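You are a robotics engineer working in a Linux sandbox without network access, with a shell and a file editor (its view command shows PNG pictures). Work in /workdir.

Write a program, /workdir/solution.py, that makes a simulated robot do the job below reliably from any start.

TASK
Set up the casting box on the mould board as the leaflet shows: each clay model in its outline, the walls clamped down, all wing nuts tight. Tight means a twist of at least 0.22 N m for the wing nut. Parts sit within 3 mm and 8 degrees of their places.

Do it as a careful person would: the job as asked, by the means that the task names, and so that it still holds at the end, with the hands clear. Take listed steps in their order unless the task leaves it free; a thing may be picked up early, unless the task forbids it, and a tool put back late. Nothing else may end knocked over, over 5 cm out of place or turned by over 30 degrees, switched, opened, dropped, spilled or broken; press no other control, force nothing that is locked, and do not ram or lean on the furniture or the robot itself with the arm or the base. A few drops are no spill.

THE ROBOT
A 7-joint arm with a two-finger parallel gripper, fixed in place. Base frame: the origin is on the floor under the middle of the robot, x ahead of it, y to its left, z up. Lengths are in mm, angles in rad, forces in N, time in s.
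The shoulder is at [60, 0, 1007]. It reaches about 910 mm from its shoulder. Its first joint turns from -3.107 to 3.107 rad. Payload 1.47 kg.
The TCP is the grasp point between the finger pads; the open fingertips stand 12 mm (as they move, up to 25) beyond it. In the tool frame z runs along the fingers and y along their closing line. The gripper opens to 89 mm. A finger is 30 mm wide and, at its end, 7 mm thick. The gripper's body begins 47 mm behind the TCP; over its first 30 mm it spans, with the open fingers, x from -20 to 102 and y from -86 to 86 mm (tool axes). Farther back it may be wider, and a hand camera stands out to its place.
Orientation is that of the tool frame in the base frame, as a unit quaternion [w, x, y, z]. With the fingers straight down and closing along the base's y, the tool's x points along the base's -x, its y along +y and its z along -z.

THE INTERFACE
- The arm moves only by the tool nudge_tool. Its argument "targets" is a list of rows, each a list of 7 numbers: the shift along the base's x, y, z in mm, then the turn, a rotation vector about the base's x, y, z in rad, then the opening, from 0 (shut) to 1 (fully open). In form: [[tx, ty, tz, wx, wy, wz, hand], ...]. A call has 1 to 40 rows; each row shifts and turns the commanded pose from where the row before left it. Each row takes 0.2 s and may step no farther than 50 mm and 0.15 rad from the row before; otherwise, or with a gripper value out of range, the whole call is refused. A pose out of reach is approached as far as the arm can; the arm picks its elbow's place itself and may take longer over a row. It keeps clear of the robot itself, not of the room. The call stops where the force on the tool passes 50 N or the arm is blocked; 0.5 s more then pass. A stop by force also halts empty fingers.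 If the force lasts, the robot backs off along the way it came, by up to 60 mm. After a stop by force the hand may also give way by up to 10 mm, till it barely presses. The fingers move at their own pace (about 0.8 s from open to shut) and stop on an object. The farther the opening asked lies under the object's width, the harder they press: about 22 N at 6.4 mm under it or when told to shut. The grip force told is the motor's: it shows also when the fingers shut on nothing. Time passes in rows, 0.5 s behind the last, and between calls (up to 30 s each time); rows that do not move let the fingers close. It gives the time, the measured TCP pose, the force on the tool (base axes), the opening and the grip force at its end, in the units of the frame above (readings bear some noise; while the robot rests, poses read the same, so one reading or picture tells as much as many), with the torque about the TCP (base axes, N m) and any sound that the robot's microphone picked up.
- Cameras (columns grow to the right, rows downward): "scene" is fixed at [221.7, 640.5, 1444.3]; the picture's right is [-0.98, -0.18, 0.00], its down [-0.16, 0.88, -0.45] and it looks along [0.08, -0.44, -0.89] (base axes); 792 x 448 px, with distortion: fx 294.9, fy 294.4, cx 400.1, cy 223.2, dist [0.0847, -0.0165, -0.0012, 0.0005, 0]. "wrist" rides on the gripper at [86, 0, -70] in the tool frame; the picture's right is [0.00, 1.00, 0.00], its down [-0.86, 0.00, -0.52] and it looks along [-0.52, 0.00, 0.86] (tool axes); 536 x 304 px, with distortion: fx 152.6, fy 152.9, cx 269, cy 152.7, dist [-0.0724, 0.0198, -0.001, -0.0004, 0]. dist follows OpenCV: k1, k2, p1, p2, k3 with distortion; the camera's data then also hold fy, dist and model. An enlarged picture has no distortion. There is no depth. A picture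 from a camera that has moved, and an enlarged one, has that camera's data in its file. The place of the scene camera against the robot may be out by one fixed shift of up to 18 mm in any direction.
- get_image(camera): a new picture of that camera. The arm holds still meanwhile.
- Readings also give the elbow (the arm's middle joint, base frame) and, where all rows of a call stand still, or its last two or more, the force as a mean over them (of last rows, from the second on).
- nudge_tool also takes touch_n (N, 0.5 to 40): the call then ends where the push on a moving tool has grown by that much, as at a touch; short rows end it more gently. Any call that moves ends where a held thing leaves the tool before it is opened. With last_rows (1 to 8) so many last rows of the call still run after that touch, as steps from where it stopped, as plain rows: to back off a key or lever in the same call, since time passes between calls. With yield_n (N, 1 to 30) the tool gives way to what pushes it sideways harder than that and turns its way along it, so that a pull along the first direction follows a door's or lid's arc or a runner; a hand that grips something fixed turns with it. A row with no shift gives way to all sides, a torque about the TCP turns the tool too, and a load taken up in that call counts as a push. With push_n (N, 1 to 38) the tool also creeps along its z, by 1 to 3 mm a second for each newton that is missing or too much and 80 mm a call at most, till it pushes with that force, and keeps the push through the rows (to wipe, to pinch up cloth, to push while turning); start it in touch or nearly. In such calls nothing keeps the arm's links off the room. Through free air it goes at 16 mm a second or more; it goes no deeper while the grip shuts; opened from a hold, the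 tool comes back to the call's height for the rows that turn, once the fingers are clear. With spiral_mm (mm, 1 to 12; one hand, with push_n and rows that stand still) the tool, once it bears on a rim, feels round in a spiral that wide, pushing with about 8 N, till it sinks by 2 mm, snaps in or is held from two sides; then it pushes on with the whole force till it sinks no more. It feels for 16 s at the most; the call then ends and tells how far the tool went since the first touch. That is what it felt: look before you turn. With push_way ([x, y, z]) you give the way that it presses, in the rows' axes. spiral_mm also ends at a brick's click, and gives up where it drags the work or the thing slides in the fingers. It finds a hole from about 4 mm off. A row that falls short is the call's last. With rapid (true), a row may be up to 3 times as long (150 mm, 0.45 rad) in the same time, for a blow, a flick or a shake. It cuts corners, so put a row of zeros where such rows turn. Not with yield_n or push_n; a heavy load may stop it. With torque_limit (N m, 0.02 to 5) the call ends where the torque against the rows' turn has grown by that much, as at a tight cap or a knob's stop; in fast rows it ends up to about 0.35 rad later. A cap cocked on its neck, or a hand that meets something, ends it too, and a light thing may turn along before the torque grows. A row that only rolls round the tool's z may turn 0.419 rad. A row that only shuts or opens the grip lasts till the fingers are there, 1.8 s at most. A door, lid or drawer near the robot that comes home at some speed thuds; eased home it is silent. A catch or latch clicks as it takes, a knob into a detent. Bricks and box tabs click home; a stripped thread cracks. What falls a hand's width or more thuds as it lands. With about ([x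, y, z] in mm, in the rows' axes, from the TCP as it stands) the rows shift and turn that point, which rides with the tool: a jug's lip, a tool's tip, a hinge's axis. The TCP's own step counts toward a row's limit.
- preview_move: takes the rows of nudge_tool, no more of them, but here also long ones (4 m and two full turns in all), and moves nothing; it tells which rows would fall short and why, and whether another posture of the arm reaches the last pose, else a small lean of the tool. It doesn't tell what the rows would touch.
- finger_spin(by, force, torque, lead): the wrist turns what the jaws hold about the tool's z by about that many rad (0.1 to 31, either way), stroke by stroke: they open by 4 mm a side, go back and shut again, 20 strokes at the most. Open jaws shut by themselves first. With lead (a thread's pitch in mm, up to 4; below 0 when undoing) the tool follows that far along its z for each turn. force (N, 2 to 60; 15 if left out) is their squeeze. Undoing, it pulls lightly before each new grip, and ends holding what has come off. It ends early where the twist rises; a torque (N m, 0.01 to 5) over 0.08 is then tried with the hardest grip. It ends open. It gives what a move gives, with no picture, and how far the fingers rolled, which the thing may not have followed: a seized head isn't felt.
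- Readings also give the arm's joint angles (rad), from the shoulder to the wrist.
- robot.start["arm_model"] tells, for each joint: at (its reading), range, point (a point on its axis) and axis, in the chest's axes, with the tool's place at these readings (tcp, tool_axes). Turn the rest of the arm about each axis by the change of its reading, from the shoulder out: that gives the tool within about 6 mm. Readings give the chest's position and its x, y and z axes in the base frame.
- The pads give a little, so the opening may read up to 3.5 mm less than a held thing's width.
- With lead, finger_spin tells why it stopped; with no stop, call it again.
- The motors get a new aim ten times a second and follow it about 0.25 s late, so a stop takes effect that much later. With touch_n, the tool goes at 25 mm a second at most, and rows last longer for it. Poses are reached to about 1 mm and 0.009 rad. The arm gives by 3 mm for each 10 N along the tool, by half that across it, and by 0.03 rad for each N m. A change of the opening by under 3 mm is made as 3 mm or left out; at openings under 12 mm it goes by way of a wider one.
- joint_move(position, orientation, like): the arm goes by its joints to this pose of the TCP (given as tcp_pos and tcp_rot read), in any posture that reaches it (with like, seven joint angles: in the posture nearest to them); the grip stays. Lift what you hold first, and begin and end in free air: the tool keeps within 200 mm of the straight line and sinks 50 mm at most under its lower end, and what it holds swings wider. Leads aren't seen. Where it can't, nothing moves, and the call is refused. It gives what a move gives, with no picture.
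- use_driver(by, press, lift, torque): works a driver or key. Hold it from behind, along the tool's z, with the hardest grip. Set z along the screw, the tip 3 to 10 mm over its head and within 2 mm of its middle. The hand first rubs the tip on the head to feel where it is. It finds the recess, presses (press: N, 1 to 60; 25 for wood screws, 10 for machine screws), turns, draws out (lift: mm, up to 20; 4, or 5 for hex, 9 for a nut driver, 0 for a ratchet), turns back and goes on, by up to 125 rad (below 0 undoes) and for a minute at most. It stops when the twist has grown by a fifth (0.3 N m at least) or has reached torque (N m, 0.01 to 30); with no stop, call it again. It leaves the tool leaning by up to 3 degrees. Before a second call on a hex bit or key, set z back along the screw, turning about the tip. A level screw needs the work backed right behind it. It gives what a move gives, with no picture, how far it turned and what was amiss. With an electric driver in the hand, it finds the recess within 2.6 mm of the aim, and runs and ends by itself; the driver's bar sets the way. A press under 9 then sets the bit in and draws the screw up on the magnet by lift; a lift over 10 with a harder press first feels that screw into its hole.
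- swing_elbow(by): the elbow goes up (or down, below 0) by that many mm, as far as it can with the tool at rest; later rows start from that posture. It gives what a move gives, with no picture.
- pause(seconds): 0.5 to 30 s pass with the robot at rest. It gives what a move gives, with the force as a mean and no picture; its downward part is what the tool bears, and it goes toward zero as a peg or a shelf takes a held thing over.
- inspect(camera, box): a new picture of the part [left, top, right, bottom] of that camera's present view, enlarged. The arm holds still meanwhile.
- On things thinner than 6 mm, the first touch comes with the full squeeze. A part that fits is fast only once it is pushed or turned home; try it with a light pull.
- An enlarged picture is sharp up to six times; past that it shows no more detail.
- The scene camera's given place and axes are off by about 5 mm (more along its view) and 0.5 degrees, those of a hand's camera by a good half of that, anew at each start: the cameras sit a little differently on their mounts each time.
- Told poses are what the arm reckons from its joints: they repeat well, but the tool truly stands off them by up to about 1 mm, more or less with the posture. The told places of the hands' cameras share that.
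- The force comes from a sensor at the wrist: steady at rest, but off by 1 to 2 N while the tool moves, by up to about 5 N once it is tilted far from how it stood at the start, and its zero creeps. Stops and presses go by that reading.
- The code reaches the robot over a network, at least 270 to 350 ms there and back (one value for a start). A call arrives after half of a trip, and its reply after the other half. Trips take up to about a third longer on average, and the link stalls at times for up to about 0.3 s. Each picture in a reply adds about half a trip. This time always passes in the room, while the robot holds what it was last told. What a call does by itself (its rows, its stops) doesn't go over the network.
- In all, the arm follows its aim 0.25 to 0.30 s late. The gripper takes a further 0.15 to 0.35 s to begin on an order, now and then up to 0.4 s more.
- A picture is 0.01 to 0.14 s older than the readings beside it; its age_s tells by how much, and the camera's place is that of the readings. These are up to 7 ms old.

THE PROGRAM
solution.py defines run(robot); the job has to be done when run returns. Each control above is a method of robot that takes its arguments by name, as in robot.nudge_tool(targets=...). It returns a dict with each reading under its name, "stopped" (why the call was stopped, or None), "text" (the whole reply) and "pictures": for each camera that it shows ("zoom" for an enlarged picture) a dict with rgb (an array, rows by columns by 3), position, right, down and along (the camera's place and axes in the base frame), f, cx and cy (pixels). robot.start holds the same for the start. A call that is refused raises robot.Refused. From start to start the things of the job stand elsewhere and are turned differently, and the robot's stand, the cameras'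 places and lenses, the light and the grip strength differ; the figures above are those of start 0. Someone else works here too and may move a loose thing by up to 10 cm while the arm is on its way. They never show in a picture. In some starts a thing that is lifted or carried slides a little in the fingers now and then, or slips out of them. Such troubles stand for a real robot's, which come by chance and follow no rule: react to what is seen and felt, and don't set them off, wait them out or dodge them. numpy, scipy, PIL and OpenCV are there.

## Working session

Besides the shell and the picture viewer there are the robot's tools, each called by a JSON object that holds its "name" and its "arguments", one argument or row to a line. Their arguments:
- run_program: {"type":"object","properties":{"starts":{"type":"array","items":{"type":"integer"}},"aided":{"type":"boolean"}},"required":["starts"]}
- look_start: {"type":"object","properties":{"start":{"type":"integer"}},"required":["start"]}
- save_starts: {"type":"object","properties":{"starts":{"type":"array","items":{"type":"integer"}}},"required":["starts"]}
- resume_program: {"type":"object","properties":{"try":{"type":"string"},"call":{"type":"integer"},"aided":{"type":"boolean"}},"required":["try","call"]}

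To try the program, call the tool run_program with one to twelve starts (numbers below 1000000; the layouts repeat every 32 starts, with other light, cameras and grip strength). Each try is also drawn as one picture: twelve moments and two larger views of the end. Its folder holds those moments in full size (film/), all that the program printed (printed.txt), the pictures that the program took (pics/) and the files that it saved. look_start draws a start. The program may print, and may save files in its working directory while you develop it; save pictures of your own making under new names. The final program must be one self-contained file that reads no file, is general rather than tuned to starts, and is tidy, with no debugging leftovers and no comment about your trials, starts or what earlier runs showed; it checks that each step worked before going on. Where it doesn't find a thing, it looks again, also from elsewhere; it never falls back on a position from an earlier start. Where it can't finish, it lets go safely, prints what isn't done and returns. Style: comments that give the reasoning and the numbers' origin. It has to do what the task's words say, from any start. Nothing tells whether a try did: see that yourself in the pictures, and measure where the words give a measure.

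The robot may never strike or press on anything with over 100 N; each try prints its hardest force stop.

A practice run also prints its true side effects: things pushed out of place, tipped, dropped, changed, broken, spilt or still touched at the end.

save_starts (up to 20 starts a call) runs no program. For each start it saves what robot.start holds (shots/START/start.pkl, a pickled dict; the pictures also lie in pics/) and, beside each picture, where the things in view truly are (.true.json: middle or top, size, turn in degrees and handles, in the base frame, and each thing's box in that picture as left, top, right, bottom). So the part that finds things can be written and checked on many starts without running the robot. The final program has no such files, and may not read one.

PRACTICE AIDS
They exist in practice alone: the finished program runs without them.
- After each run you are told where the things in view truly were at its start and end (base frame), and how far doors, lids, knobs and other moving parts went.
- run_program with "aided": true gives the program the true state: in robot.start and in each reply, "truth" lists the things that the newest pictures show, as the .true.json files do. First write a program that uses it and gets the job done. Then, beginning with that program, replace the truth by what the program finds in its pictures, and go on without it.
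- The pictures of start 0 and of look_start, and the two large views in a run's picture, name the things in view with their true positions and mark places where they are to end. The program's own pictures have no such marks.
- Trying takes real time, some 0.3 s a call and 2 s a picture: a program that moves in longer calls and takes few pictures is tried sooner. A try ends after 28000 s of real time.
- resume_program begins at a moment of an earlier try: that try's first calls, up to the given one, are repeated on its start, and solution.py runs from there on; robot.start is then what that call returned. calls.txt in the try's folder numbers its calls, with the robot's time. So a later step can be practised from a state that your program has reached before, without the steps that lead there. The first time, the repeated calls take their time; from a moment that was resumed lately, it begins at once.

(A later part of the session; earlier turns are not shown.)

```bash
cd /workdir && wc -l dev/p*.py dev/dbg.py && cat dev/p1.py dev/p2.py dev/p3.py
```

```text
  357 dev/p1.py
  117 dev/p2.py
  175 dev/p3.py
  201 dev/p4.py
  144 dev/p5.py
  139 dev/p6.py
  148 dev/p7.py
  203 dev/p8.py
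  111 dev/p9.py
   50 dev/dbg.py
 1645 total
import functools
import itertools

import cv2
import numpy as np
from scipy import fft, ndimage, optimize
from scipy.spatial.transform import Rotation

# ---------------------------------------------------------------------------
# Poses are 4 x 4 matrices; lengths are in mm, angles in rad.
# ---------------------------------------------------------------------------
UP = np.array([0.0, 0.0, 1.0])


def pose(p=(0, 0, 0), turn=(0, 0, 0)):
    """The pose at p, turned by the rotation vector turn."""
    T = np.eye(4)
    T[:3, :3] = Rotation.from_rotvec(turn).as_matrix()
    T[:3, 3] = p
    return T


def flat(x, y, z, yaw=0.0):
    return pose((x, y, z), (0, 0, yaw))


def inv(T):
    return np.linalg.inv(T)


def apply(T, points):
    return np.asarray(points, float) @ T[:3, :3].T + T[:3, 3]


def rotvec(T):
    return Rotation.from_matrix(T[:3, :3]).as_rotvec()


def yaw_of(T):
    return np.arctan2(T[1, 0], T[0, 0])


def lean_of(T):
    """The angle between a pose's z axis and the vertical."""
    return np.arccos(np.clip(T[2, 2], -1, 1))


def wrap(angle, period=2 * np.pi):
    return (angle + period / 2) % period - period / 2


def unit(v):
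    v = np.asarray(v, float)
    return v / np.maximum(np.linalg.norm(v, axis=-1, keepdims=True), 1e-9)


def shifted(T, shift):
    """T moved by a shift in the outer frame."""
    return pose(shift) @ T


def box(points, T, margin):
    """The corners of a box round points that are given in the frame T."""
    return apply(T, list(itertools.product(*zip(points.min(0) - margin, points.max(0) + margin))))


def stepped(T, step, axes):
    """T shifted by step[:3] and turned about its origin by step[3:], both given in axes."""
    out = T.copy()
    out[:3, :3] = Rotation.from_rotvec(axes @ step[3:]).as_matrix() @ T[:3, :3]
    out[:3, 3] += axes @ step[:3]
    return out


def difference(T, start, axes):
    """The step that leads from start to T (the inverse of stepped)."""
    return np.r_[axes.T @ (T[:3, 3] - start[:3, 3]), axes.T @ rotvec(T @ inv(start))]


# ---------------------------------------------------------------------------
# Shapes: unions of convex prisms, with the edges that a camera can see.
# ---------------------------------------------------------------------------
def oval(x, y, a, b=None, sides=40):
    t = np.linspace(0, 2 * np.pi, sides, endpoint=False)
    return np.c_[x + a * np.cos(t), y + (b or a) * np.sin(t)]


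def rect(x0, x1, y0, y1):
    return np.array([[x0, y0], [x1, y0], [x1, y1], [x0, y1]], float)


def mirrored(*polygons):
    """The polygons and their mirror images across x = 0."""
    return [np.array(p, float) * (s, 1) for p in polygons for s in (1, -1)]


# Stands a prism that is drawn in x and y up, so that its drawing lies in x and z.
STANDING = pose(turn=(np.pi / 2, 0, 0))


class Shape:
    lines = False

    def __init__(self, prisms, holes=(), step=1.5, bevel=0.0):
        """prisms: (convex polygon, from z, to z[, frame]); holes: rims as (x, y, z, radius, facing).

        The edges are sampled every step mm. bevel is how far rounding sets an edge back.
        """
        self.hulls, self.corners, samples = [], [], []
        for polygon, z0, z1, *frame in prisms:
            samples.append(self._add_prism(np.array(polygon, float), z0, z1, *frame or [np.eye(4)], step))
        samples = np.vstack(samples)
        point, _, face_a, face_b = np.split(samples[:, :12], 4, axis=1)
        # An edge that lies inside the union or flush in a neighbour's face doesn't show.
        buried = self.holds(point + 0.2 * face_a - 0.1 * face_b) | self.holds(point + 0.2 * face_b - 0.1 * face_a)
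        samples[:, :3] -= bevel * unit(face_a + face_b) * samples[:, 12:]
        samples = [samples[~buried]]
        for x, y, z, radius, facing in holes:
            t = np.linspace(0, 2 * np.pi, 28, endpoint=False)
            out = np.c_[np.cos(t), np.sin(t), 0 * t]
            face = np.tile(facing * UP, (len(t), 1))
            samples.append(np.c_[(x, y, z) + radius * out, np.cross(UP, out), face, face, 1 + 0 * t])
        samples = np.vstack(samples)
        self.point, self.tangent, self.face_a, self.face_b = np.split(samples[:, :12], 4, axis=1)
        self.sharp = samples[:, 12] > 0
        self.bevel = bevel
        self.vertices = np.vstack(self.corners)
        self.middle = (self.vertices.min(0) + self.vertices.max(0)) / 2
        self.radius = np.linalg.norm(self.vertices - self.middle, axis=1).max()

    def _add_prism(self, a, z0, z1, frame, step):
        if cv2.contourArea(a.astype(np.float32), True) < 0:
            a = a[::-1]
        low, high = (np.c_[a, np.full(len(a), z)] for z in (z0, z1))
        side = unit(np.cross(np.roll(low, -1, 0) - low, UP))
        edges = []
        for i in range(len(a)):
            j = (i + 1) % len(a)
            # Sides that meet at under 25 degrees stand for one curved face.
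            edges += [(low[i], low[j], side[i], -UP, 1), (high[i], high[j], side[i], UP, 1),
                      (low[j], high[j], side[i], side[j], side[i] @ side[j] < 0.9)]
        samples = []
        for p, q, face_a, face_b, sharp in edges:
            n = max(1, round(np.linalg.norm(q - p) / step))
            points = apply(frame, p + (np.arange(n)[:, None] + 0.5) / n * (q - p))
            ways = np.array([unit(q - p), face_a, face_b]) @ frame[:3, :3].T
            samples.append(np.c_[points, np.tile(np.r_[ways.ravel(), sharp], (n, 1))])
        normals = np.vstack([side, UP, -UP]) @ frame[:3, :3].T
        self.hulls.append((normals, (normals * apply(frame, np.vstack([low, high[0], low[0]]))).sum(1)))
        self.corners.append(apply(frame, np.vstack([low, high])))
        return np.vstack(samples)

    def holds(self, points):
        return np.any([(points @ normals.T < offsets).all(1) for normals, offsets in self.hulls], axis=0)

    def hides(self, points, eye, margin):
        """Which points the shape, grown by margin, hides from the eye (all in its own frame)."""
        ray, hidden = eye - points, np.zeros(len(points), bool)
        if (np.linalg.norm(np.cross(unit(ray), self.middle - eye), axis=1) > self.radius + 2).all():
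            return hidden
        for normals, offsets in self.hulls:
            rate = ray @ normals.T + 1e-9
            cut = (offsets + margin - points @ normals.T) / rate
            enter = np.where(rate < 0, cut, 0).max(1).clip(0)
            hidden |= np.where(rate > 0, cut, 1).min(1).clip(None, 1) > enter
        return hidden

    def edges_from(self, eye):
        """Indices of the edge samples that show from a point in the shape's own frame."""
        ray = eye - self.point
        front_a, front_b = (ray * self.face_a).sum(1) > 0, (ray * self.face_b).sum(1) > 0
        seen = np.flatnonzero(np.where(self.sharp, front_a | front_b, front_a != front_b))
        return seen[~self.hides(self.point[seen], eye, -0.15 - self.bevel)]

    def edges_seen(self, T, picture, screens=()):
        """Indices of the edge samples that show in a picture with the shape at T.

        screens: other things, as (shape, pose), that may stand in the way.
        """
        shown = picture.shows(apply(T, self.point), 4)
        if not shown.any():
            return np.flatnonzero(shown)
        seen = self.edges_from(apply(inv(T), picture.eye))
        seen = seen[shown[seen]]
        for shape, place in picture.screens + list(screens):
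            to_screen = inv(place)
            seen = seen[~shape.hides(apply(to_screen @ T, self.point[seen]), apply(to_screen, picture.eye), 0.7)]
        return seen


# ---------------------------------------------------------------------------
# Pictures, and fitting shapes to the edges in them.
# ---------------------------------------------------------------------------
def told_camera(data):
    T = np.eye(4)
    u, _, v = np.linalg.svd(np.array([data["right"], data["down"], data["along"]]).T)
    T[:3, :3], T[:3, 3] = u @ v, data["position"]
    return T


class Picture:
    def __init__(self, data, correction=np.eye(4), screens=()):
        """correction: the camera's true pose in the frame of its told pose. screens: the fingers."""
        self.rgb, self.screens = data["rgb"], list(screens)
        self.f = np.array([data["f"], data.get("fy", data["f"])])
        self.centre = np.array([data["cx"], data["cy"]]) - 0.5    # told from the first pixel's corner
        self.dist = data.get("dist")
        self.told = told_camera(data)
        self.correct(correction)
        # The square root evens out the contrast of edges in light and in shade.
        self.tone = cv2.GaussianBlur(np.sqrt(self.rgb.astype(np.float32) + 8), (0, 0), 0.9)
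        self._tensors = {}

    def correct(self, correction):
        self.camera = self.told @ correction
        self.eye = self.camera[:3, 3]

    def local(self, points):
        return (points - self.eye) @ self.camera[:3, :3]

    def project(self, points):
        X = self.local(np.asarray(points, float))
        xy = X[..., :2] / np.maximum(X[..., 2:], 1e-3)
        if self.dist is not None:
            k1, k2, p1, p2, k3 = self.dist
            x, y = xy[..., 0].clip(-4, 4), xy[..., 1].clip(-4, 4)
            r2 = x * x + y * y
            k = 1 + r2 * (k1 + r2 * (k2 + r2 * k3))
            k = np.where(r2 < 5, k, 9)    # the lens polynomial means nothing far outside the view
            xy = np.stack([x * k + 2 * p1 * x * y + p2 * (r2 + 2 * x * x),
                           y * k + 2 * p2 * x * y + p1 * (r2 + 2 * y * y)], -1)
        return xy * self.f + self.centre

    def shows(self, points, border=0):
        uv = self.project(points)
        size = np.array(self.rgb.shape[1::-1])
        return (self.local(points)[..., 2] > 5) & (uv >= border).all(-1) & (uv <= size - 1 - border).all(-1)

    def pixels_per_mm(self, points):
        return self.f[0] / self.local(points)[..., 2]

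    def sample(self, image, pixels):
        uv = pixels.astype(np.float32)
        return cv2.remap(image, uv[..., 0], uv[..., 1], cv2.INTER_LINEAR, borderMode=cv2.BORDER_REPLICATE)

    def across(self, points, tangents):
        """The pixels of edge points and the edges' normals in the picture."""
        uv = self.project(points)
        return uv, unit(self.project(points + 0.2 * tangents) - uv)[:, ::-1] * (1, -1)

    def edge_score(self, pixels, normals, blur):
        """From 0 to 1: how well the picture, blurred by so many pixels, shows an edge with this normal."""
        blur = max(1, round(blur))
        if blur not in self._tensors:
            tone = cv2.GaussianBlur(self.tone, (0, 0), blur)
            gx, gy = (cv2.Sobel(tone, -1, i, 1 - i, scale=blur / 8) for i in (1, 0))
            self._tensors[blur] = np.dstack([(gx * gx).sum(2), (gx * gy).sum(2), (gy * gy).sum(2)])
        xx, xy, yy = np.moveaxis(self.sample(self._tensors[blur], pixels), -1, 0)
        nx, ny = normals.T
        over = xx * nx * nx + 2 * xy * nx * ny + yy * ny * ny
        strength = (np.sqrt(over.clip(0)) - 1.5 * np.sqrt((xx + yy - over).clip(0))).clip(0)
        return strength / (strength + 0.3)

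    def find_edges(self, points, tangents, reach, lines=False):
        """Looks reach mm to both sides of predicted edge points (or of thin dark lines).

        Returns the pixels found, the normals, and a weight from 0 to 1 for each.
        """
        uv, normals = self.across(points, tangents)
        span = np.maximum(reach * self.pixels_per_mm(points), 2.0)
        steps = np.arange(-np.ceil(span.max()) - 2, np.ceil(span.max()) + 2.1, 0.5)
        profile = self.sample(self.tone, uv[:, None] + steps[:, None] * normals[:, None])
        if lines:
            strength = ndimage.gaussian_filter1d(profile.mean(2), 2.0, axis=1, order=2).clip(0) * 16
        else:
            strength = np.linalg.norm(np.gradient(profile, axis=1), axis=2) * 2
        left, mid, right = strength[:, :-2], strength[:, 1:-1], strength[:, 2:]
        near = np.exp(-(steps[1:-1] / span[:, None]) ** 2) * (np.abs(steps[1:-1]) <= span[:, None])
        merit = (mid >= left) & (mid > right) & (mid > 0.08)
        merit = merit * mid / (mid + 0.4) * near
        best = (np.arange(len(uv)), merit.argmax(1))
        left, mid, right = left[best], mid[best], right[best]
        offset = steps[1:-1][best[1]] + 0.25 * (right - left) / np.maximum(2 * mid - left - right, 1e-6)
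        weight = np.where(merit[best] > 0, mid / (mid + 0.2), 0)
        return uv + np.where(weight > 0, offset, 0)[:, None] * normals, normals, weight


class Fit:
    """A fitted pose. support: the share of the edges in view that were found where it puts them."""

    def __init__(self, T, support, count):
        self.T, self.support, self.count = T, support, count


def refine(shape, T, pictures, spread, axes=np.eye(3), expected=None, screens=(),
           reaches=(2.5, 1.8, 1.2, 0.8, 0.6, 0.5)):
    """Gauss-Newton fit of a shape's edges, starting at T and searching ever less far.

    spread: how far the pose may be from expected (three shifts and three turns, in axes).
    """
    expected = T if expected is None else expected
    nudges = np.diag([0.1] * 3 + [0.002] * 3)
    support = count = 0
    for reach in reaches:
        matches = []
        for picture in pictures:
            seen = shape.edges_seen(T, picture, screens)
            if len(seen):
                points = apply(T, shape.point[seen])
                found = picture.find_edges(points, shape.tangent[seen] @ T[:3, :3].T, reach, shape.lines)
                matches.append((picture, shape.point[seen], picture.pixels_per_mm(points), *found))
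        if not matches:
            return Fit(T, 0, 0)

        def misses(T):
            return np.concatenate([((p.project(apply(T, points)) - uv) * normals).sum(1) / scale
                                   for p, points, scale, uv, normals, _ in matches])

        trust = np.concatenate([m[-1] for m in matches])
        for _ in range(2):
            miss = misses(T)
            J = np.array([(misses(stepped(T, n, axes)) - miss) / n.sum() for n in nudges]).T
            # Neighbouring samples share their errors, so each counts as good to 0.5 mm only.
            weight = trust / (1 + (miss / (0.4 * reach)) ** 2) / 0.5 ** 2
            prior = 1 / np.square(spread)
            step = -np.linalg.solve(J.T * weight @ J + np.diag(prior),
                                    J.T @ (weight * miss) + prior * difference(T, expected, axes))
            T = stepped(T, step, axes)
        # An edge counts as found within 0.45 mm, or within 0.7 pixels where those are coarser.
        slack = np.maximum(0.45, 0.7 / np.concatenate([m[2] for m in matches]))
        support, count = np.mean((trust > 0.3) & (np.abs(misses(T)) < slack)), len(trust)
    return Fit(T, support, count)


def sweep(shape, poses, shifts, pictures, blur, screens=(), keep=3):
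< truncated lines 348-356 >
...      points = apply(T, shape.point[seen])
                _, normals = picture.across(points, shape.tangent[seen] @ T[:3, :3].T)
                scale = picture.pixels_per_mm(points).mean()
                total += picture.edge_score(picture.project(points + shifts[:, None]), normals, blur * scale).sum(1)
                count += len(seen)
        results.append((total.max() / (count + 10), shifted(T, shifts[total.argmax()])))
    return [T for _, T in sorted(results, key=lambda r: -r[0])[:keep]]


def grid(a, b, half_a, half_b, step):
    """Shifts along the directions a and b."""
    i, j = np.meshgrid(*(step * np.arange(-int(h / step), int(h / step) + 1) for h in (half_a, half_b)))
    return i.reshape(-1, 1) * np.asarray(a, float) + j.reshape(-1, 1) * np.asarray(b, float)


# ---------------------------------------------------------------------------
# The kit. Its sizes were measured in close-ups from the hand camera.
# Board frame: origin in the middle of its top, x along the long grooves,
# y toward the row of animals.
# ---------------------------------------------------------------------------
BOARD_HALF, BOARD_THICK = (142.0, 137.0), 18.0
GROOVE_X, GROOVE_Y, GROOVE_HALF, GROOVE_DEPTH = 100.0, 72.0, 5.25, 6.0
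STUD_Y, STUD_TOP = 118.0, 84.2
STUDS = [(sx * GROOVE_X, sy * STUD_Y) for sy in (1, -1) for sx in (-1, 1)]
MODEL_THICK, WALL_HEIGHT, BAR_THICK, WASHER_THICK = 12.0, 52.0, 12.0, 8.0
WALL_TOP = WALL_HEIGHT - GROOVE_DEPTH
NUT_HEIGHT, NUT_SPAN, NUT_HUB = 21.0, 42.0, 8.0
PITCH = 1.25    # the studs are M8


def leaf_outline():
    t = np.linspace(-1, 1, 25)[:-1]
    half = np.c_[12.8 * (1 - t * t) ** 0.75, 22.8 * t]
    return [np.vstack([half, -half])]


# Each model's place on the board and the convex pieces of its outline.
MODELS = {
    "owl": ((-60, 32), [oval(0, -6, 17), oval(0, 9, 16, 11)] + mirrored([(15.6, 23.6), (15.4, 11), (5.2, 18)])),
    "bear": ((0, 32), [oval(0, -3, 19, 17)] + mirrored(oval(14, 13, 7, sides=24))),
    "pig": ((60, 32), [oval(0, -2, 19, 17)] + mirrored([(19.8, 19.6), (17.4, 4), (4.3, 13)])),
    "paw": ((-60, -32), [oval(0, -6.2, 17, 14), rect(-12, 12, 0, 13)]
            + mirrored(oval(14.8, 5.6, 6.7, 7.8, 24), oval(6, 14.7, 6.2, 6.9, 24))),
    "heart": ((0, -32), [np.array([(0, -20.9), (18, -0.1), (0, 7), (-18, -0.1)])] + mirrored(oval(9.5, 7, 11))),
    "leaf": ((60, -32), leaf_outline()),
}


def wall_shape(half_length, slot, slots_up):
    """A 9 mm board with two slots, 10.7 mm wide and half its height deep, chamfered at their mouths."""
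    a, b, c, h = slot - 5.35, slot + 5.35, 2.0, WALL_HEIGHT
    pieces = [np.array([(-a, 0), (a, 0), (a, h - c), (a - c, h), (c - a, h), (-a, h - c)]),
              rect(-half_length, half_length, 0, 25.4)]
    pieces += mirrored([(b, 0), (half_length, 0), (half_length, h), (b + c, h), (b, h - c)])
    return Shape([(p if slots_up else (0, h) + p * (1, -1), -4.5, 4.5, STANDING) for p in pieces],
                 step=2.0, bevel=0.3)


def bar_shape():
    t = np.linspace(0, np.pi / 2, 6)
    corner = np.c_[128.5 + 4.5 * np.cos(t), 7.5 + 4.5 * np.sin(t)]
    outline = np.vstack([corner, corner[::-1] * (-1, 1), -corner, corner[::-1] * (1, -1)])
    return Shape([(outline, 0, BAR_THICK)], [(s * STUD_Y, 0, BAR_THICK, 4.75, 1) for s in (1, -1)],
                 step=2.5, bevel=0.15)


def nut_shape():
    """The origin is in the middle of the hub's foot, the wings spread along x."""
    wing = [(7, 1), (12.1, 2), (NUT_SPAN / 2, 9.9), (NUT_SPAN / 2, NUT_HEIGHT), (12.9, NUT_HEIGHT), (7, 11)]
    return Shape([(oval(0, 0, NUT_HUB, sides=28), 0, 10.9)] + [(w, -2, 2, STANDING) for w in mirrored(wing)],
                 [(0, 0, 0, 4.25, -1), (0, 0, 10.9, 4.25, 1)], step=1.0, bevel=0.15)


def board_shape():
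    def fields(half, groove):
        return [(-half, -groove - GROOVE_HALF), (GROOVE_HALF - groove, groove - GROOVE_HALF),
                (groove + GROOVE_HALF, half)]

    x, y = BOARD_HALF
    prisms = [(rect(-x, x, -y, y), -BOARD_THICK, -GROOVE_DEPTH)]
    prisms += [(rect(*a, *b), -BOARD_THICK, 0) for a in fields(x, GROOVE_X) for b in fields(y, GROOVE_Y)]
    return Shape(prisms, step=3.0, bevel=0.3)


SHAPES = {name: Shape([(p, 0, MODEL_THICK) for p in pieces]) for name, (_, pieces) in MODELS.items()}
SHAPES.update({
    "long wall": wall_shape(124.0, GROOVE_X, True),
    "short wall": wall_shape(96.0, GROOVE_Y, False),
    "bar": bar_shape(),
    "washer": Shape([(oval(0, 0, 11), 0, WASHER_THICK)], [(0, 0, WASHER_THICK, 4.6, 1)], bevel=0.3),
    "nut": nut_shape(),
    # The leaflet is an A3 sheet on a card stand, leaning back by 25 degrees.
    "leaflet": Shape([([(-97, 0), (97, 0), (29, 269)], -210, 210, flat(0, 0, 0, np.pi / 2) @ STANDING)], step=5.0),
    "tub": Shape([(oval(0, 0, 62), 0, 99), (oval(0, 0, 65), 99, 110)], step=4.0),
})
BOARD = board_shape()
RACK = Shape([(rect(-57, 57, -88, 88), 0, 17)], step=50)
# A stud ends in a 1 mm chamfer.
STUD = Shape([(oval(0, 0, 3.95, sides=20), 0, STUD_TOP - 1)], [(0, 0, STUD_TOP, 3.0, 1)], step=2.0)


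class Outlines:
    """The lines printed on the board, which run 1.5 mm outside the models. They are fitted like a shape."""
    lines = True

    def __init__(self):
        points, tangents = [], []
        for name, (place, _) in MODELS.items():
            shape = SHAPES[name]
            foot = np.flatnonzero(shape.face_b[:, 2] < -0.5)
            line = shape.point[foot] + 1.5 * shape.face_a[foot]
            clear = np.linalg.norm(line[:, None] - shape.point[foot], axis=2).min(1) > 1.45
            points.append(line[clear] + (*place, 0))
            tangents.append(shape.tangent[foot][clear])
        self.point, self.tangent = np.vstack(points), np.vstack(tangents)

    def edges_seen(self, T, picture, screens=()):
        return np.flatnonzero(picture.shows(apply(T, self.point), 4))


OUTLINES = Outlines()

# The places of the parts in the board frame, in the leaflet's order.
KIT = {name: [flat(*place, 0)] for name, (place, _) in MODELS.items()}
KIT.update({
    "long wall": [flat(0, side * GROOVE_Y, -GROOVE_DEPTH) for side in (1, -1)],
    "short wall": [flat(side * GROOVE_X, 0, -GROOVE_DEPTH, np.pi / 2) for side in (1, -1)],
    "bar": [flat(side * GROOVE_X, 0, WALL_TOP, np.pi / 2) for side in (1, -1)],
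    "washer": [flat(x, y, WALL_TOP + BAR_THICK) for x, y in STUDS],
    "nut": [flat(x, y, WALL_TOP + BAR_THICK + WASHER_THICK) for x, y in STUDS],
})

# ---------------------------------------------------------------------------
# The hand and the arm.
# ---------------------------------------------------------------------------
FULL_GAP = 88.7
FINGERS_DOWN = pose(turn=(0, np.pi, 0))


def tip_length(gap):
    """How far the fingertips stand beyond the TCP: they swing on 55 mm links, from 12 out to 25 mm."""
    return np.sqrt(55.0 ** 2 - (gap / 2 - 8.9) ** 2) - 30.0


def box_points(x, y, z, step):
    """Points on the faces of a box, at most step apart."""
    axes = [np.linspace(a, b, int(abs(b - a) / step) + 2) for a, b in (x, y, z)]
    points = np.stack(np.meshgrid(*axes), -1).reshape(-1, 3)
    return points[(np.isclose(points, points.min(0)) | np.isclose(points, points.max(0))).any(1)]


def finger_boxes(gap):
    """A finger is 32 mm wide, 7 mm thick over its last 18 mm and 12 mm thick above."""
    tip = tip_length(gap)
    return [((-16, 16), (side * gap / 2, side * (gap / 2 + thick)), (tip - top, tip - bottom))
            for side in (1, -1) for thick, bottom, top in ((7, 0, 18), (12, 18, 45))]


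@functools.lru_cache(None)
def finger_shape(gap):
    return Shape([(rect(*x, *y), *z) for x, y, z in finger_boxes(gap)], step=20)


@functools.lru_cache(None)
def finger_points(gap):
    return np.vstack([box_points(*box, 3.0) for box in finger_boxes(gap)])


@functools.lru_cache(None)
def body_points(gap):
    """The rest of the hand in the tool frame, as measured in pictures of it."""
    tip = tip_length(gap)
    boxes = [((-22, 22), (-51, 51), (-90, -47)), ((-37, 37), (-51, 51), (-190, -90)),
             ((-57, -34), (-30, 30), (-120, -78)),    # the cable box
             ((69, 107), (-19, 19), (-103, -64)), ((37, 90), (-10, 10), (-150, -95))]    # camera and bracket
    boxes += [((-14, 14), (side * gap / 2, side * (gap / 2 + out)), (tip - 90, tip - above))    # the links
              for side in (1, -1) for out, above in ((20, 42), (31, 56), (42, 68))]
    return np.vstack([box_points(*box, 10.0) for box in boxes])


# The last links, in the tool frame with the wrist at 0: the sixth joint lies 247 mm behind
# the TCP and 76 mm toward the robot.
WRIST_POINTS = np.vstack([box_points((-45, 45), (-45, 45), (-290, -190), 12.0),
                          box_points((-121, -45), (-75, 75), (-292, -202), 12.0)])


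class Failed(Exception):
    """A step didn't work."""


class Arm:
    def __init__(self, robot):
        self.robot = robot
        self._read(robot.start)
        self.aim = self.T
        self.hand = min(1.0, self.gap / FULL_GAP)
        model, chest = robot.start["arm_model"], np.array(robot.start["chest position"])
        self.zero, self.limits = np.array(model["at"]), np.array(model["range"])
        self.points, self.axes = np.array(model["point"]) + chest, unit(model["axis"])
        self.shoulder = self.points[0]
        self.home = pose(np.array(model["tcp"]) + chest)
        self.home[:3, :3] = Rotation.from_matrix(np.array(model["tool_axes"]).T).as_matrix()

    def _read(self, reply):
        w, x, y, z = reply["tcp_rot"]
        self.T = pose(reply["tcp_pos"], Rotation.from_quat([x, y, z, w]).as_rotvec())
        self.gap, self.joints = reply["finger_gap"], np.array(reply["joint angles"])
        self.force, self.torque = np.array(reply["force"]), np.array(reply["wrist_torque"])
        self.stopped, self.text = reply["stopped"], reply["text"]
        return reply

    def call(self, control, **arguments):
        return self._read(getattr(self.robot, control)(**arguments))

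    # A tool pose is described by the bearing, radius and height of the TCP about the shoulder,
    # the wrist's angle, and the lean from the vertical. Paths that are straight in these
    # keep the same distance from the robot and never cross the wrist's end stop.
    def polar(self, T):
        x, y = T[:2, 3] - self.shoulder[:2]
        bearing, axis = np.arctan2(y, x), np.cross(-UP, T[:3, 2])
        lean = unit(axis) * np.arctan2(np.linalg.norm(axis), -T[2, 2])
        yaw = yaw_of(pose(turn=-lean) @ T @ FINGERS_DOWN)
        return np.r_[bearing, np.hypot(x, y), T[2, 3], wrap(bearing - yaw - np.pi), lean[:2]]

    def cartesian(self, polar):
        bearing, radius, z, wrist, *lean = polar
        x, y = self.shoulder[:2] + radius * np.array([np.cos(bearing), np.sin(bearing)])
        return pose((x, y, z), (*lean, 0)) @ flat(0, 0, 0, bearing - wrist - np.pi) @ FINGERS_DOWN

    def radius(self, point):
        return np.linalg.norm(point[:2] - self.shoulder[:2])

    def posture(self, T):
        """The joints for a tool pose with the elbow straight up (third joint at 0); None if out of reach."""
        bearing, radius, _, wrist, *_ = self.polar(T)
        bend = np.interp(radius, (200, 700), (2.9, 0.9))
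        q = np.array([bearing, 1.35 - 0.6 * bend, 0, bend, 0, 1.0, wrist])
        for _ in range(25):
            turns = Rotation.from_rotvec(self.axes * (q - self.zero)[:, None]).as_matrix()
            chain, axes, points = np.eye(4), [], []
            for R, axis, point in zip(turns, self.axes, self.points):
                axes.append(chain[:3, :3] @ axis)
                points.append(apply(chain, point))
                chain = chain @ np.vstack([np.c_[R, point - R @ point], (0, 0, 0, 1)])
            tool = chain @ self.home
            # Lengths count in units of 300 mm, about a link, to be of a size with the angles.
            error = difference(T, tool, np.eye(3)) / (300, 300, 300, 1, 1, 1)
            if np.linalg.norm(error) < 1e-3:
                inside = (q > self.limits[:, 0] + 0.02).all() and (q < self.limits[:, 1] - 0.02).all()
                return q if inside and q[3] > 0.6 else None    # the arm is stretched straight at 0.4
            J = np.c_[np.cross(axes, tool[:3, 3] - points) / 300, axes].T
            J[:, 2] = 0
            q = q + np.clip(J.T @ np.linalg.solve(J @ J.T + 1e-3 * np.eye(6), error), -0.4, 0.4)
        return None

    def path(self, start, target, step=45.0, turn=0.135):
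        """The poses after start on the way to target."""
        a, b = self.polar(start), self.polar(target)
        b[0] = a[0] + wrap(b[0] - a[0])
        length = np.linalg.norm(target[:3, 3] - start[:3, 3])
        if length < 80 and np.linalg.norm(rotvec(target @ inv(start))) < 0.3:
            way = difference(target, start, np.eye(3))
            n = int(max(length / step, np.linalg.norm(way[3:]) / turn)) + 1
            return [stepped(start, way * (i + 1) / n, np.eye(3)) for i in range(n)]
        d = b - a
        length = np.linalg.norm([d[0] * max(a[1], b[1]), d[1], d[2]])
        n = int(max(length / step, np.hypot(d[0] - d[3], 1.5 * np.linalg.norm(d[4:])) / turn) * 1.05) + 1
        return [self.cartesian(a + d * (i + 1) / n) for i in range(n)]

    def rows(self, steps, **options):
        rows = [[*map(float, step), float(self.hand)] for step in steps]
        for i in range(0, len(rows), 40):
            self.call("nudge_tool", targets=rows[i:i + 40], **options)
            if self.stopped or "push_n" in options:
                self.aim = self.T
                break
            for row in rows[i:i + 40]:
                self.aim = stepped(self.aim, np.array(row[:6]), np.eye(3))

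    def follow(self, poses, rest=2, **options):
        """Moves through the poses; rest rows at the end let the lagging motors arrive."""
        steps = [difference(b, a, np.eye(3)) for a, b in zip([self.aim] + poses, poses)]
        self.rows(steps + [np.zeros(6)] * rest, **options)

    def move(self, target, step=45.0, turn=0.135, **options):
        self.follow(self.path(self.aim, target, step, turn), **options)

    def error(self, target):
        way = difference(target, self.T, np.eye(3))
        return np.linalg.norm(way[:3]), np.linalg.norm(way[3:])

    def settle(self):
        """At rest in free air the tool is where it was told to go, give or take 0.5 mm: this keeps aim true."""
        self.aim = stepped(self.aim, 0.3 * difference(self.T, self.aim, np.eye(3)), np.eye(3))

    def set_gap(self, gap):
        self.hand = float(np.clip(gap / FULL_GAP, 0, 1))
        self.rows([np.zeros(6)] * 2)

    def straighten(self, target):
        """Goes to target by the joints, ending with the elbow over the arm's plane."""
        q = self.posture(target)
        if q is not None:
            x, y, z, w = Rotation.from_matrix(target[:3, :3]).as_quat()
            self.call("joint_move", position=target[:3, 3].tolist(), orientation=[w, x, y, z], like=q.tolist())
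            self.aim = self.T
```

```bash
cd /workdir && cat dev/p4.py dev/p5.py
```

```text
# ---------------------------------------------------------------------------
# Finding the board, and calibrating the hand camera on it.
# ---------------------------------------------------------------------------
TABLE_HEIGHTS = (710.0, 740.0, 770.0)    # what work tables measure; the board's size tells the true one


def plan_view(picture, image, frame, half, step):
    """The image as it lies on the xy plane of a frame, and its pixels per mm there (0 out of view)."""
    x, y = np.meshgrid(*(np.arange(-h, h + 0.01, step) for h in half))
    points = apply(frame, np.dstack([x, y, 0 * x]))
    return picture.sample(image, picture.project(points)), picture.shows(points, 2) * picture.pixels_per_mm(points)


def spot_board(picture, around, reach):
    """The best match of a white plate with four grey grooves in a wide picture: (correlation, pose)."""
    step, half = 5.0, 215.0
    whiteness = np.sqrt(picture.rgb.min(2).astype(np.float32))
    x, y = np.meshgrid(*[np.arange(-half, half + 0.01, step / 2)] * 2)
    best = (-1.0, None)
    for z in np.add(TABLE_HEIGHTS, BOARD_THICK):
        view, seen = plan_view(picture, whiteness, flat(*around[:2], z), [reach + half] * 2, step)
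        view = np.where(seen, view, np.median(whiteness)).astype(np.float32)
        for yaw in np.radians(np.arange(0, 180, 4)):
            u, v = np.abs(x * np.cos(yaw) + y * np.sin(yaw)), np.abs(y * np.cos(yaw) - x * np.sin(yaw))
            beyond = np.maximum(u - BOARD_HALF[0], v - BOARD_HALF[1])
            groove = (np.abs(u - GROOVE_X) < GROOVE_HALF) | (np.abs(v - GROOVE_Y) < GROOVE_HALF)
            plate = cv2.GaussianBlur((beyond < 0) * (1 - 0.5 * groove), (0, 0), 1)[::2, ::2]
            area = beyond[::2, ::2] < 14    # the plate and a dark rim of table round it
            plate = (plate - plate[area].mean()) * area
            match, mean, square = (cv2.matchTemplate(image, kernel.astype(np.float32), cv2.TM_CCORR)
                                   for image, kernel in ((view, plate), (view, area / area.sum()),
                                                         (view * view, area / area.sum())))
            match /= np.linalg.norm(plate) * np.sqrt(area.sum() * (square - mean * mean).clip(1))
            _, score, _, cell = cv2.minMaxLoc(match)
            if score > best[0]:
                best = score, flat(*(around[:2] + step * np.array(cell) - reach), z, yaw)
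    return best


def fit_outlines(picture, guesses, reach):
    """The board's pose as one close picture shows it, if it lies within reach of one of the guesses."""
    shifts = grid((1, 0, 0), (0, 1, 0), reach, reach, 1.5)
    fits = [refine(OUTLINES, T, [picture], (8, 8, 15, 0.02, 0.02, 0.1), reaches=(3.5, 2.5, 1.8, 1.2, 0.8, 0.6))
            for T in sweep(OUTLINES, guesses, shifts, [picture], 1.0, keep=4)]
    return max(fits, key=lambda fit: fit.support)


def calibrate(pictures, boards):
    """The camera's correction and the board's pose with which all pictures agree.

    boards: the board's pose as each picture shows it without a correction.
    """
    start = flat(*np.mean([T[:3, 3] for T in boards], axis=0), yaw_of(boards[0]))
    matches = []
    for picture, T in zip(pictures, boards):
        points = apply(T, OUTLINES.point)
        uv, normals, weight = picture.find_edges(points, OUTLINES.tangent @ T[:3, :3].T, 0.6, lines=True)
        good = (weight > 0.3) & picture.shows(points, 4)
        matches.append((picture, OUTLINES.point[good], uv[good],
                        normals[good] / picture.pixels_per_mm(points[good])[:, None]))

    def unpack(x):
        return pose(x[:3], x[3:6]), stepped(start, x[6:], np.eye(3))

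    def misses(x):
        correction, board = unpack(x)
        out = []
        for picture, points, uv, normals in matches:
            picture.correct(correction)
            out.append(((picture.project(apply(board, points)) - uv) * normals).sum(1))
        return np.concatenate(out)

    # The board lies level: its two tilts stay at 0.
    free = np.delete(np.eye(12), (9, 10), axis=1) * ([1] * 3 + [0.01] * 3 + [1] * 3 + [0.01])
    solution = optimize.least_squares(lambda x: misses(free @ x), np.zeros(10), loss="soft_l1", f_scale=0.3)
    return (*unpack(free @ solution.x), np.sqrt(np.mean(misses(free @ solution.x) ** 2)))


# ---------------------------------------------------------------------------
# Finding things that rest on a level surface: their outlines are matched against
# a plan view of the pictures' edges, and the best matches are fitted in full.
# ---------------------------------------------------------------------------
PLAN_STEP = 1.5


class Rest:
    """One way for a shape to rest on a surface at z = 0, centred on the z axis."""

    def __init__(self, kind, turn=np.eye(4), period=2 * np.pi, by_foot=False):
        """period: the turn about the vertical after which it looks the same. by_foot: match its foot's edges."""
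        self.kind, self.shape = kind, SHAPES[kind]
        vertices = apply(turn, self.shape.vertices)
        x, y = apply(turn, self.shape.middle)[:2]
        self.T = shifted(turn, (-x, -y, -vertices[:, 2].min()))
        shape, R = self.shape, turn[:3, :3]
        if by_foot:
            edges = np.flatnonzero(shape.point[:, 2] < 0.1)
        else:
            edges = shape.edges_from(apply(inv(self.T), (1, 2, 5000)))
            edges = edges[np.maximum(shape.face_a[edges] @ R[2], shape.face_b[edges] @ R[2]) > 0.1]
        points, tangents = apply(self.T, shape.point[edges]), shape.tangent[edges] @ R.T
        self.level = 2 * round(np.median(points[:, 2]) / 2)
        near = (np.abs(points[:, 2] - self.level) < 8) & (np.abs(tangents[:, 2]) < 0.7)
        self.points = points[near] @ (1, 1j, 0)
        self.ways = np.exp(2j * np.angle(tangents[near] @ (1, 1j, 0)))
        # Turns are tried so finely that the outline's tips move by 3 mm.
        self.yaws = np.linspace(0, period, int(period * np.abs(self.points).max() / 3) + 1, endpoint=False)


def shadow(things, eye, frame, half):
    """The cells of a plan view that things cover as seen from the eye, with a rim of 2 mm."""
    mask = np.zeros([int(2 * h / PLAN_STEP) + 1 for h in half[::-1]], np.uint8)
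    eye = apply(inv(frame), eye)
    for shape, T in things:
        for corners in shape.corners:
            corners = apply(inv(frame) @ T, corners)
            flattened = eye[:2] + (corners - eye)[:, :2] * eye[2] / (eye[2] - corners[:, 2:]).clip(20)
            cv2.fillConvexPoly(mask, cv2.convexHull(np.round((flattened + half) / PLAN_STEP).astype(np.int32)), 1)
    return cv2.dilate(mask, np.ones((3, 3), np.uint8)) > 0


def edge_field(pictures, frame, half, known):
    """The edges on a frame's plane as complex numbers: strength from 0 to 1, and twice their direction."""
    total, weights = 0, 1e-9
    for picture in pictures:
        tone, scale = plan_view(picture, picture.tone, frame, half, PLAN_STEP)
        gx, gy = (cv2.Sobel(tone, -1, i, 1 - i, scale=1 / 8) for i in (1, 0))
        field = ((gy - 1j * gx) ** 2).sum(2)
        strength = np.sqrt(np.abs(field)) + 1e-6
        # Where pictures overlap, the one with the finest pixels counts most.
        weight = scale ** 4 * ~shadow(picture.screens + known, picture.eye, frame, half)
        total, weights = total + weight * field / strength / (strength + 0.3), weights + weight
    return ndimage.gaussian_filter(total / weights, 0.8).astype(np.complex64)


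class Search:
    """Looks for shapes on the plane of a frame, within half (x, y) of its origin, beside the known things."""

    def __init__(self, pictures, frame, half, known):
        self.pictures, self.frame, self.half = pictures, frame, np.array(half, float)
        # What lies under the plane is background.
        self.known = [(shape, T) for shape, T in known if apply(T, shape.vertices)[:, 2].max() > frame[2, 3] + 1]
        self.spectra = {}

    def matches(self, rest, keep):
        """The poses at which the outline matches best, with their scores."""
        if rest.level not in self.spectra:
            field = edge_field(self.pictures, self.frame @ flat(0, 0, rest.level), self.half, self.known)
            self.spectra[rest.level] = fft.fft2(field, [fft.next_fast_len(n) for n in field.shape])
        spectrum = self.spectra[rest.level]
        best, best_yaw = np.zeros(spectrum.shape, np.float32), np.zeros(spectrum.shape, np.float32)
        for yaw in rest.yaws:
            cells = np.round(-rest.points * np.exp(1j * yaw) / PLAN_STEP)
            template = np.zeros_like(spectrum)
            np.add.at(template, (cells.imag.astype(int) % best.shape[0], cells.real.astype(int) % best.shape[1]),
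                      np.conj(rest.ways * np.exp(2j * yaw)) / len(cells))
            score = fft.ifft2(fft.fft2(template) * spectrum).real
            best_yaw[score > best] = yaw
            best = np.maximum(best, score)
        found = []
        for _ in range(keep):
            _, score, _, (x, y) = cv2.minMaxLoc(best)
            place = flat(*(PLAN_STEP * np.array((x, y)) - self.half), 0, best_yaw[y, x])
            found.append((score, self.frame @ place @ rest.T))
            # A long thing also matches all along itself.
            axes = int(max(6, rest.points.real.max() / 2.5) / PLAN_STEP), int(5 / PLAN_STEP)
            cv2.ellipse(best, (x, y), axes, float(np.degrees(best_yaw[y, x])), 0, 360, 0, -1)
        return [(score, T) for score, T in found if score > 0.08]

    def find(self, kind, keep, tilt=0.003):
        """The best matches of a kind of thing, which may be off level by tilt, as (merit, fitted pose).

        The merit adds half the match's score to the fit's support: the true thing gets 0.8 to 1.3.
        """
        shape, fits = SHAPES[kind], []
        for rest in RESTS[kind]:
            for score, T in self.matches(rest, keep):
                picture = max(self.pictures, key=lambda p: len(shape.edges_seen(T, p, self.known)) ** 2
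                              * p.pixels_per_mm(T[:3, 3]))
                fit = refine(shape, T, [picture], (5, 5, 0.3 + 20 * tilt, tilt, tilt, 0.2), screens=self.known,
                             reaches=(3.5, 2.5, 1.8, 1.2, 0.8, 0.6))
                # A thing of which less than half is in view can't be told from a look-alike.
                in_view = min(1, 2 * fit.count / len(shape.edges_from(apply(inv(fit.T), picture.eye))))
                fits.append((fit.support * in_view + score / 2, fit.T))
        return fits


# A nut that lies on its side rolls onto one wing, by 14.7 degrees.
RESTS = {name: [Rest(name, period=np.pi if name == "leaf" else 2 * np.pi)] for name in MODELS}
RESTS.update({
    "long wall": [Rest("long wall", period=np.pi)],
    "short wall": [Rest("short wall", period=np.pi)],
    "bar": [Rest("bar", period=np.pi)],
    "washer": [Rest("washer", period=0)],
    "nut": [Rest("nut", pose(turn=(0, roll, 0)) @ STANDING) for roll in (0.257, -0.257)]
           + [Rest("nut", period=np.pi)],
    "leaflet": [Rest("leaflet", flat(0, 0, 0, yaw), np.pi, by_foot=True) for yaw in (0, np.pi)],
    "tub": [Rest("tub", period=0, by_foot=True)],
})


# ---------------------------------------------------------------------------
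# What stands on the table, and how the hand can take it.
# ---------------------------------------------------------------------------
# As an obstacle the leaflet is a stair, so that the hand may work close to its foot.
LEAFLET_STAIR = Shape([(rect(-210, 210, 126 * z / 269 - 97, 97), 0, z + 27) for z in range(0, 269, 27)], step=200)
ROBOT_COLUMN = Shape([(oval(0, 0, 80, sides=12), 0, 400)], step=200)


class Thing:
    def __init__(self, kind, T):
        self.kind, self.shape, self.T = kind, SHAPES[kind], T
        self.bulk = LEAFLET_STAIR if kind == "leaflet" else self.shape
        self.long = self.shape.radius > 60
        self.placed = False
        self.bad_grasps = []

    @property
    def centre(self):
        return apply(self.T, self.shape.middle)

    @property
    def foot(self):
        return apply(self.T, self.shape.vertices)[:, 2].min()


class Heights:
    """The highest top within a margin of each square millimetre of the table."""
    HALF = 1000

    def __init__(self, things, floor, margin):
        self.corner = floor[:2] - self.HALF
        self.map = np.full((2 * self.HALF,) * 2, floor[2], np.float32)
        prisms = [apply(T, corners) for shape, T in things for corners in shape.corners]
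        for corners in sorted(prisms, key=lambda c: c[:, 2].max()):
            hull = np.round(16 * cv2.convexHull((corners[:, :2] - self.corner).astype(np.float32))).astype(np.int32)
            top = float(max(floor[2], corners[:, 2].max()))
            cv2.fillConvexPoly(self.map, hull, top, shift=4)
            cv2.polylines(self.map, [hull], True, top, int(2 * margin), shift=4)

    def room(self, points):
        """How far the points could sink."""
        x, y = np.round(points[:, :2] - self.corner).astype(int).clip(0, 2 * self.HALF - 1).T
        return (points[:, 2] - self.map[y, x]).min()


class Bench:
    def __init__(self, board, shoulder):
        self.board, self.things, self.rack = board, [], []
        self.table = board[2, 3] - BOARD_THICK
        self.floor = np.r_[shoulder[:2], self.table]
        self.fixtures = [(BOARD, board)] + [(STUD, board @ flat(x, y, 0)) for x, y in STUDS]
        # The table is known to be there wherever things have stood on it, and between those places.
        self.ground = box(BOARD.vertices, board, 0)[:, :2]

    def add(self, thing):
        self.things.append(thing)
        self.ground = np.vstack([self.ground, apply(thing.T, thing.shape.vertices)[:, :2]])

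    def on_table(self, points, margin):
        hull = cv2.convexHull(self.ground.astype(np.float32))
        return all(cv2.pointPolygonTest(hull, (float(x), float(y)), True) > margin for x, y, _ in points)

    def loose(self, kind=None):
        return [t for t in self.things if not t.placed and t.kind in KIT and kind in (None, t.kind)]

    def screens(self, without=None):
        return self.fixtures + [(t.shape, t.T) for t in self.things if t is not without]

    def heights(self, margin, without=None):
        things = [(t.bulk, t.T) for t in self.things if t is not without] + [(ROBOT_COLUMN, flat(*self.floor))]
        # A model's place counts as filled even before it is, for the sake of its pegs.
        pegs = [(SHAPES[name], self.board @ KIT[name][0]) for name in MODELS if not without or name != without.kind]
        return Heights(self.fixtures + self.rack + things + pegs, self.floor, margin)


def closing_lines(thing):
    """Where level jaws meet the thing at two points straight across from each other, so that it won't turn.

    Gives frames under the middle of those points, with y along the closing line, and the widths.
    """
    points = apply(thing.T, thing.shape.point)
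    for turn in np.radians(np.arange(0, 360, 5)):
        frame = flat(*thing.centre[:2], thing.foot, yaw_of(thing.T) + turn)
        x, y, _ = apply(inv(frame), points).T
        a, b = np.meshgrid(x[y > y.max() - 0.25], x[y < y.min() + 0.25])
        # Of the pairs that face each other within 5 degrees, the one nearest the thing's middle.
        middles = (a + b)[np.abs(a - b) < 0.09 * np.ptp(y)] / 2
        if len(middles) and np.ptp(y) < (26 if thing.long else 50):
            yield frame @ flat(middles[np.abs(middles).argmin()], (y.max() + y.min()) / 2, 0), np.ptp(y)


class Grasp:
    def __init__(self, thing, line, width, offset=0.0, lean=(0.0, 0.0), play=7.0):
        """offset: of the fingers along their width. lean: about tool x and y. play: of each open finger."""
        self.width, self.gap = width, width + 2 * play
        T = line @ FINGERS_DOWN @ pose(turn=(*lean, 0)) @ pose((offset, 0, -tip_length(width)))
        self.fingers = np.vstack([finger_points(round(width)), finger_points(round(self.gap))])
        self.T = shifted(T, UP * (line[2, 3] + tip_height(thing) - apply(T, self.fingers)[:, 2].min()))
        self.hold = inv(self.T) @ thing.T    # the thing's pose in the tool frame
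        # Narrow grips through the thing's middle, with the middle of the pads, hold best.
        astray = np.linalg.norm(line[:2, 3] - thing.centre[:2])
        self.cost = width / 20 + astray / 4 + abs(offset) / thing.shape.radius * 2 + (7 - play) / 4
        self.cost += 5 * sum(abs(wrap(yaw_of(self.T) - yaw, np.pi)) < 0.3 for yaw in thing.bad_grasps)


def tip_height(thing):
    """How far over a thing's foot the fingertips end."""
    if thing.kind == "nut":
        return 5.0 if upright(thing) else 0.6    # a lying nut's lower wing is only 4 mm high
    if "wall" in thing.kind:
        return 30.0    # above the rack's ribs
    return 1.2 if thing.kind == "washer" else 2.0


def upright(thing):
    return lean_of(thing.T) < 0.5


def placing_grasps(thing):
    """Upright grasps from which the thing can go straight to its place."""
    # Long things are held a little toward the camera's end, which brings a slot or hole into its view.
    offsets = {"long wall": [15], "short wall": [15], "bar": [25], "nut": [0]}.get(thing.kind, [0, 5, -5, 10, -10])
    return [Grasp(thing, line, width, offset, play=play) for line, width in closing_lines(thing)
            for offset in offsets for play in (7, 4) if thing.kind != "nut" or width > NUT_SPAN - 0.5]


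def tipping_grasps(nut):
    """Grasps across a lying nut's wing ends, with the fingers' edge 8 mm from its foot and the camera beyond."""
    x, y, _ = axis = nut.T[:3, 2]
    line = flat(*(nut.T[:3, 3] + 15.5 * axis)[:2], nut.foot, np.arctan2(-y, -x))
    return [Grasp(nut, line, NUT_SPAN - 0.5, 8.5, play=play) for play in (7, 4)]


def fetching_grasps(thing, along, across):
    """Any grasps that lean by these angles about the closing line and across it."""
    grasps = []
    for line, width in closing_lines(thing):
        for lean in {(a * across, b * along) for a in (1, -1) for b in (1, -1)}:
            # A leaning finger reaches down with one corner only, so the thing is taken 3 mm from that.
            offsets = [0, 40, -40] if thing.long else [13 * np.sign(lean[1])] if along else [0, 6, -6, 12, -12]
            grasps += [Grasp(thing, line, width, offset, lean, play) for offset in offsets for play in (6, 3.5)]
    return grasps
```

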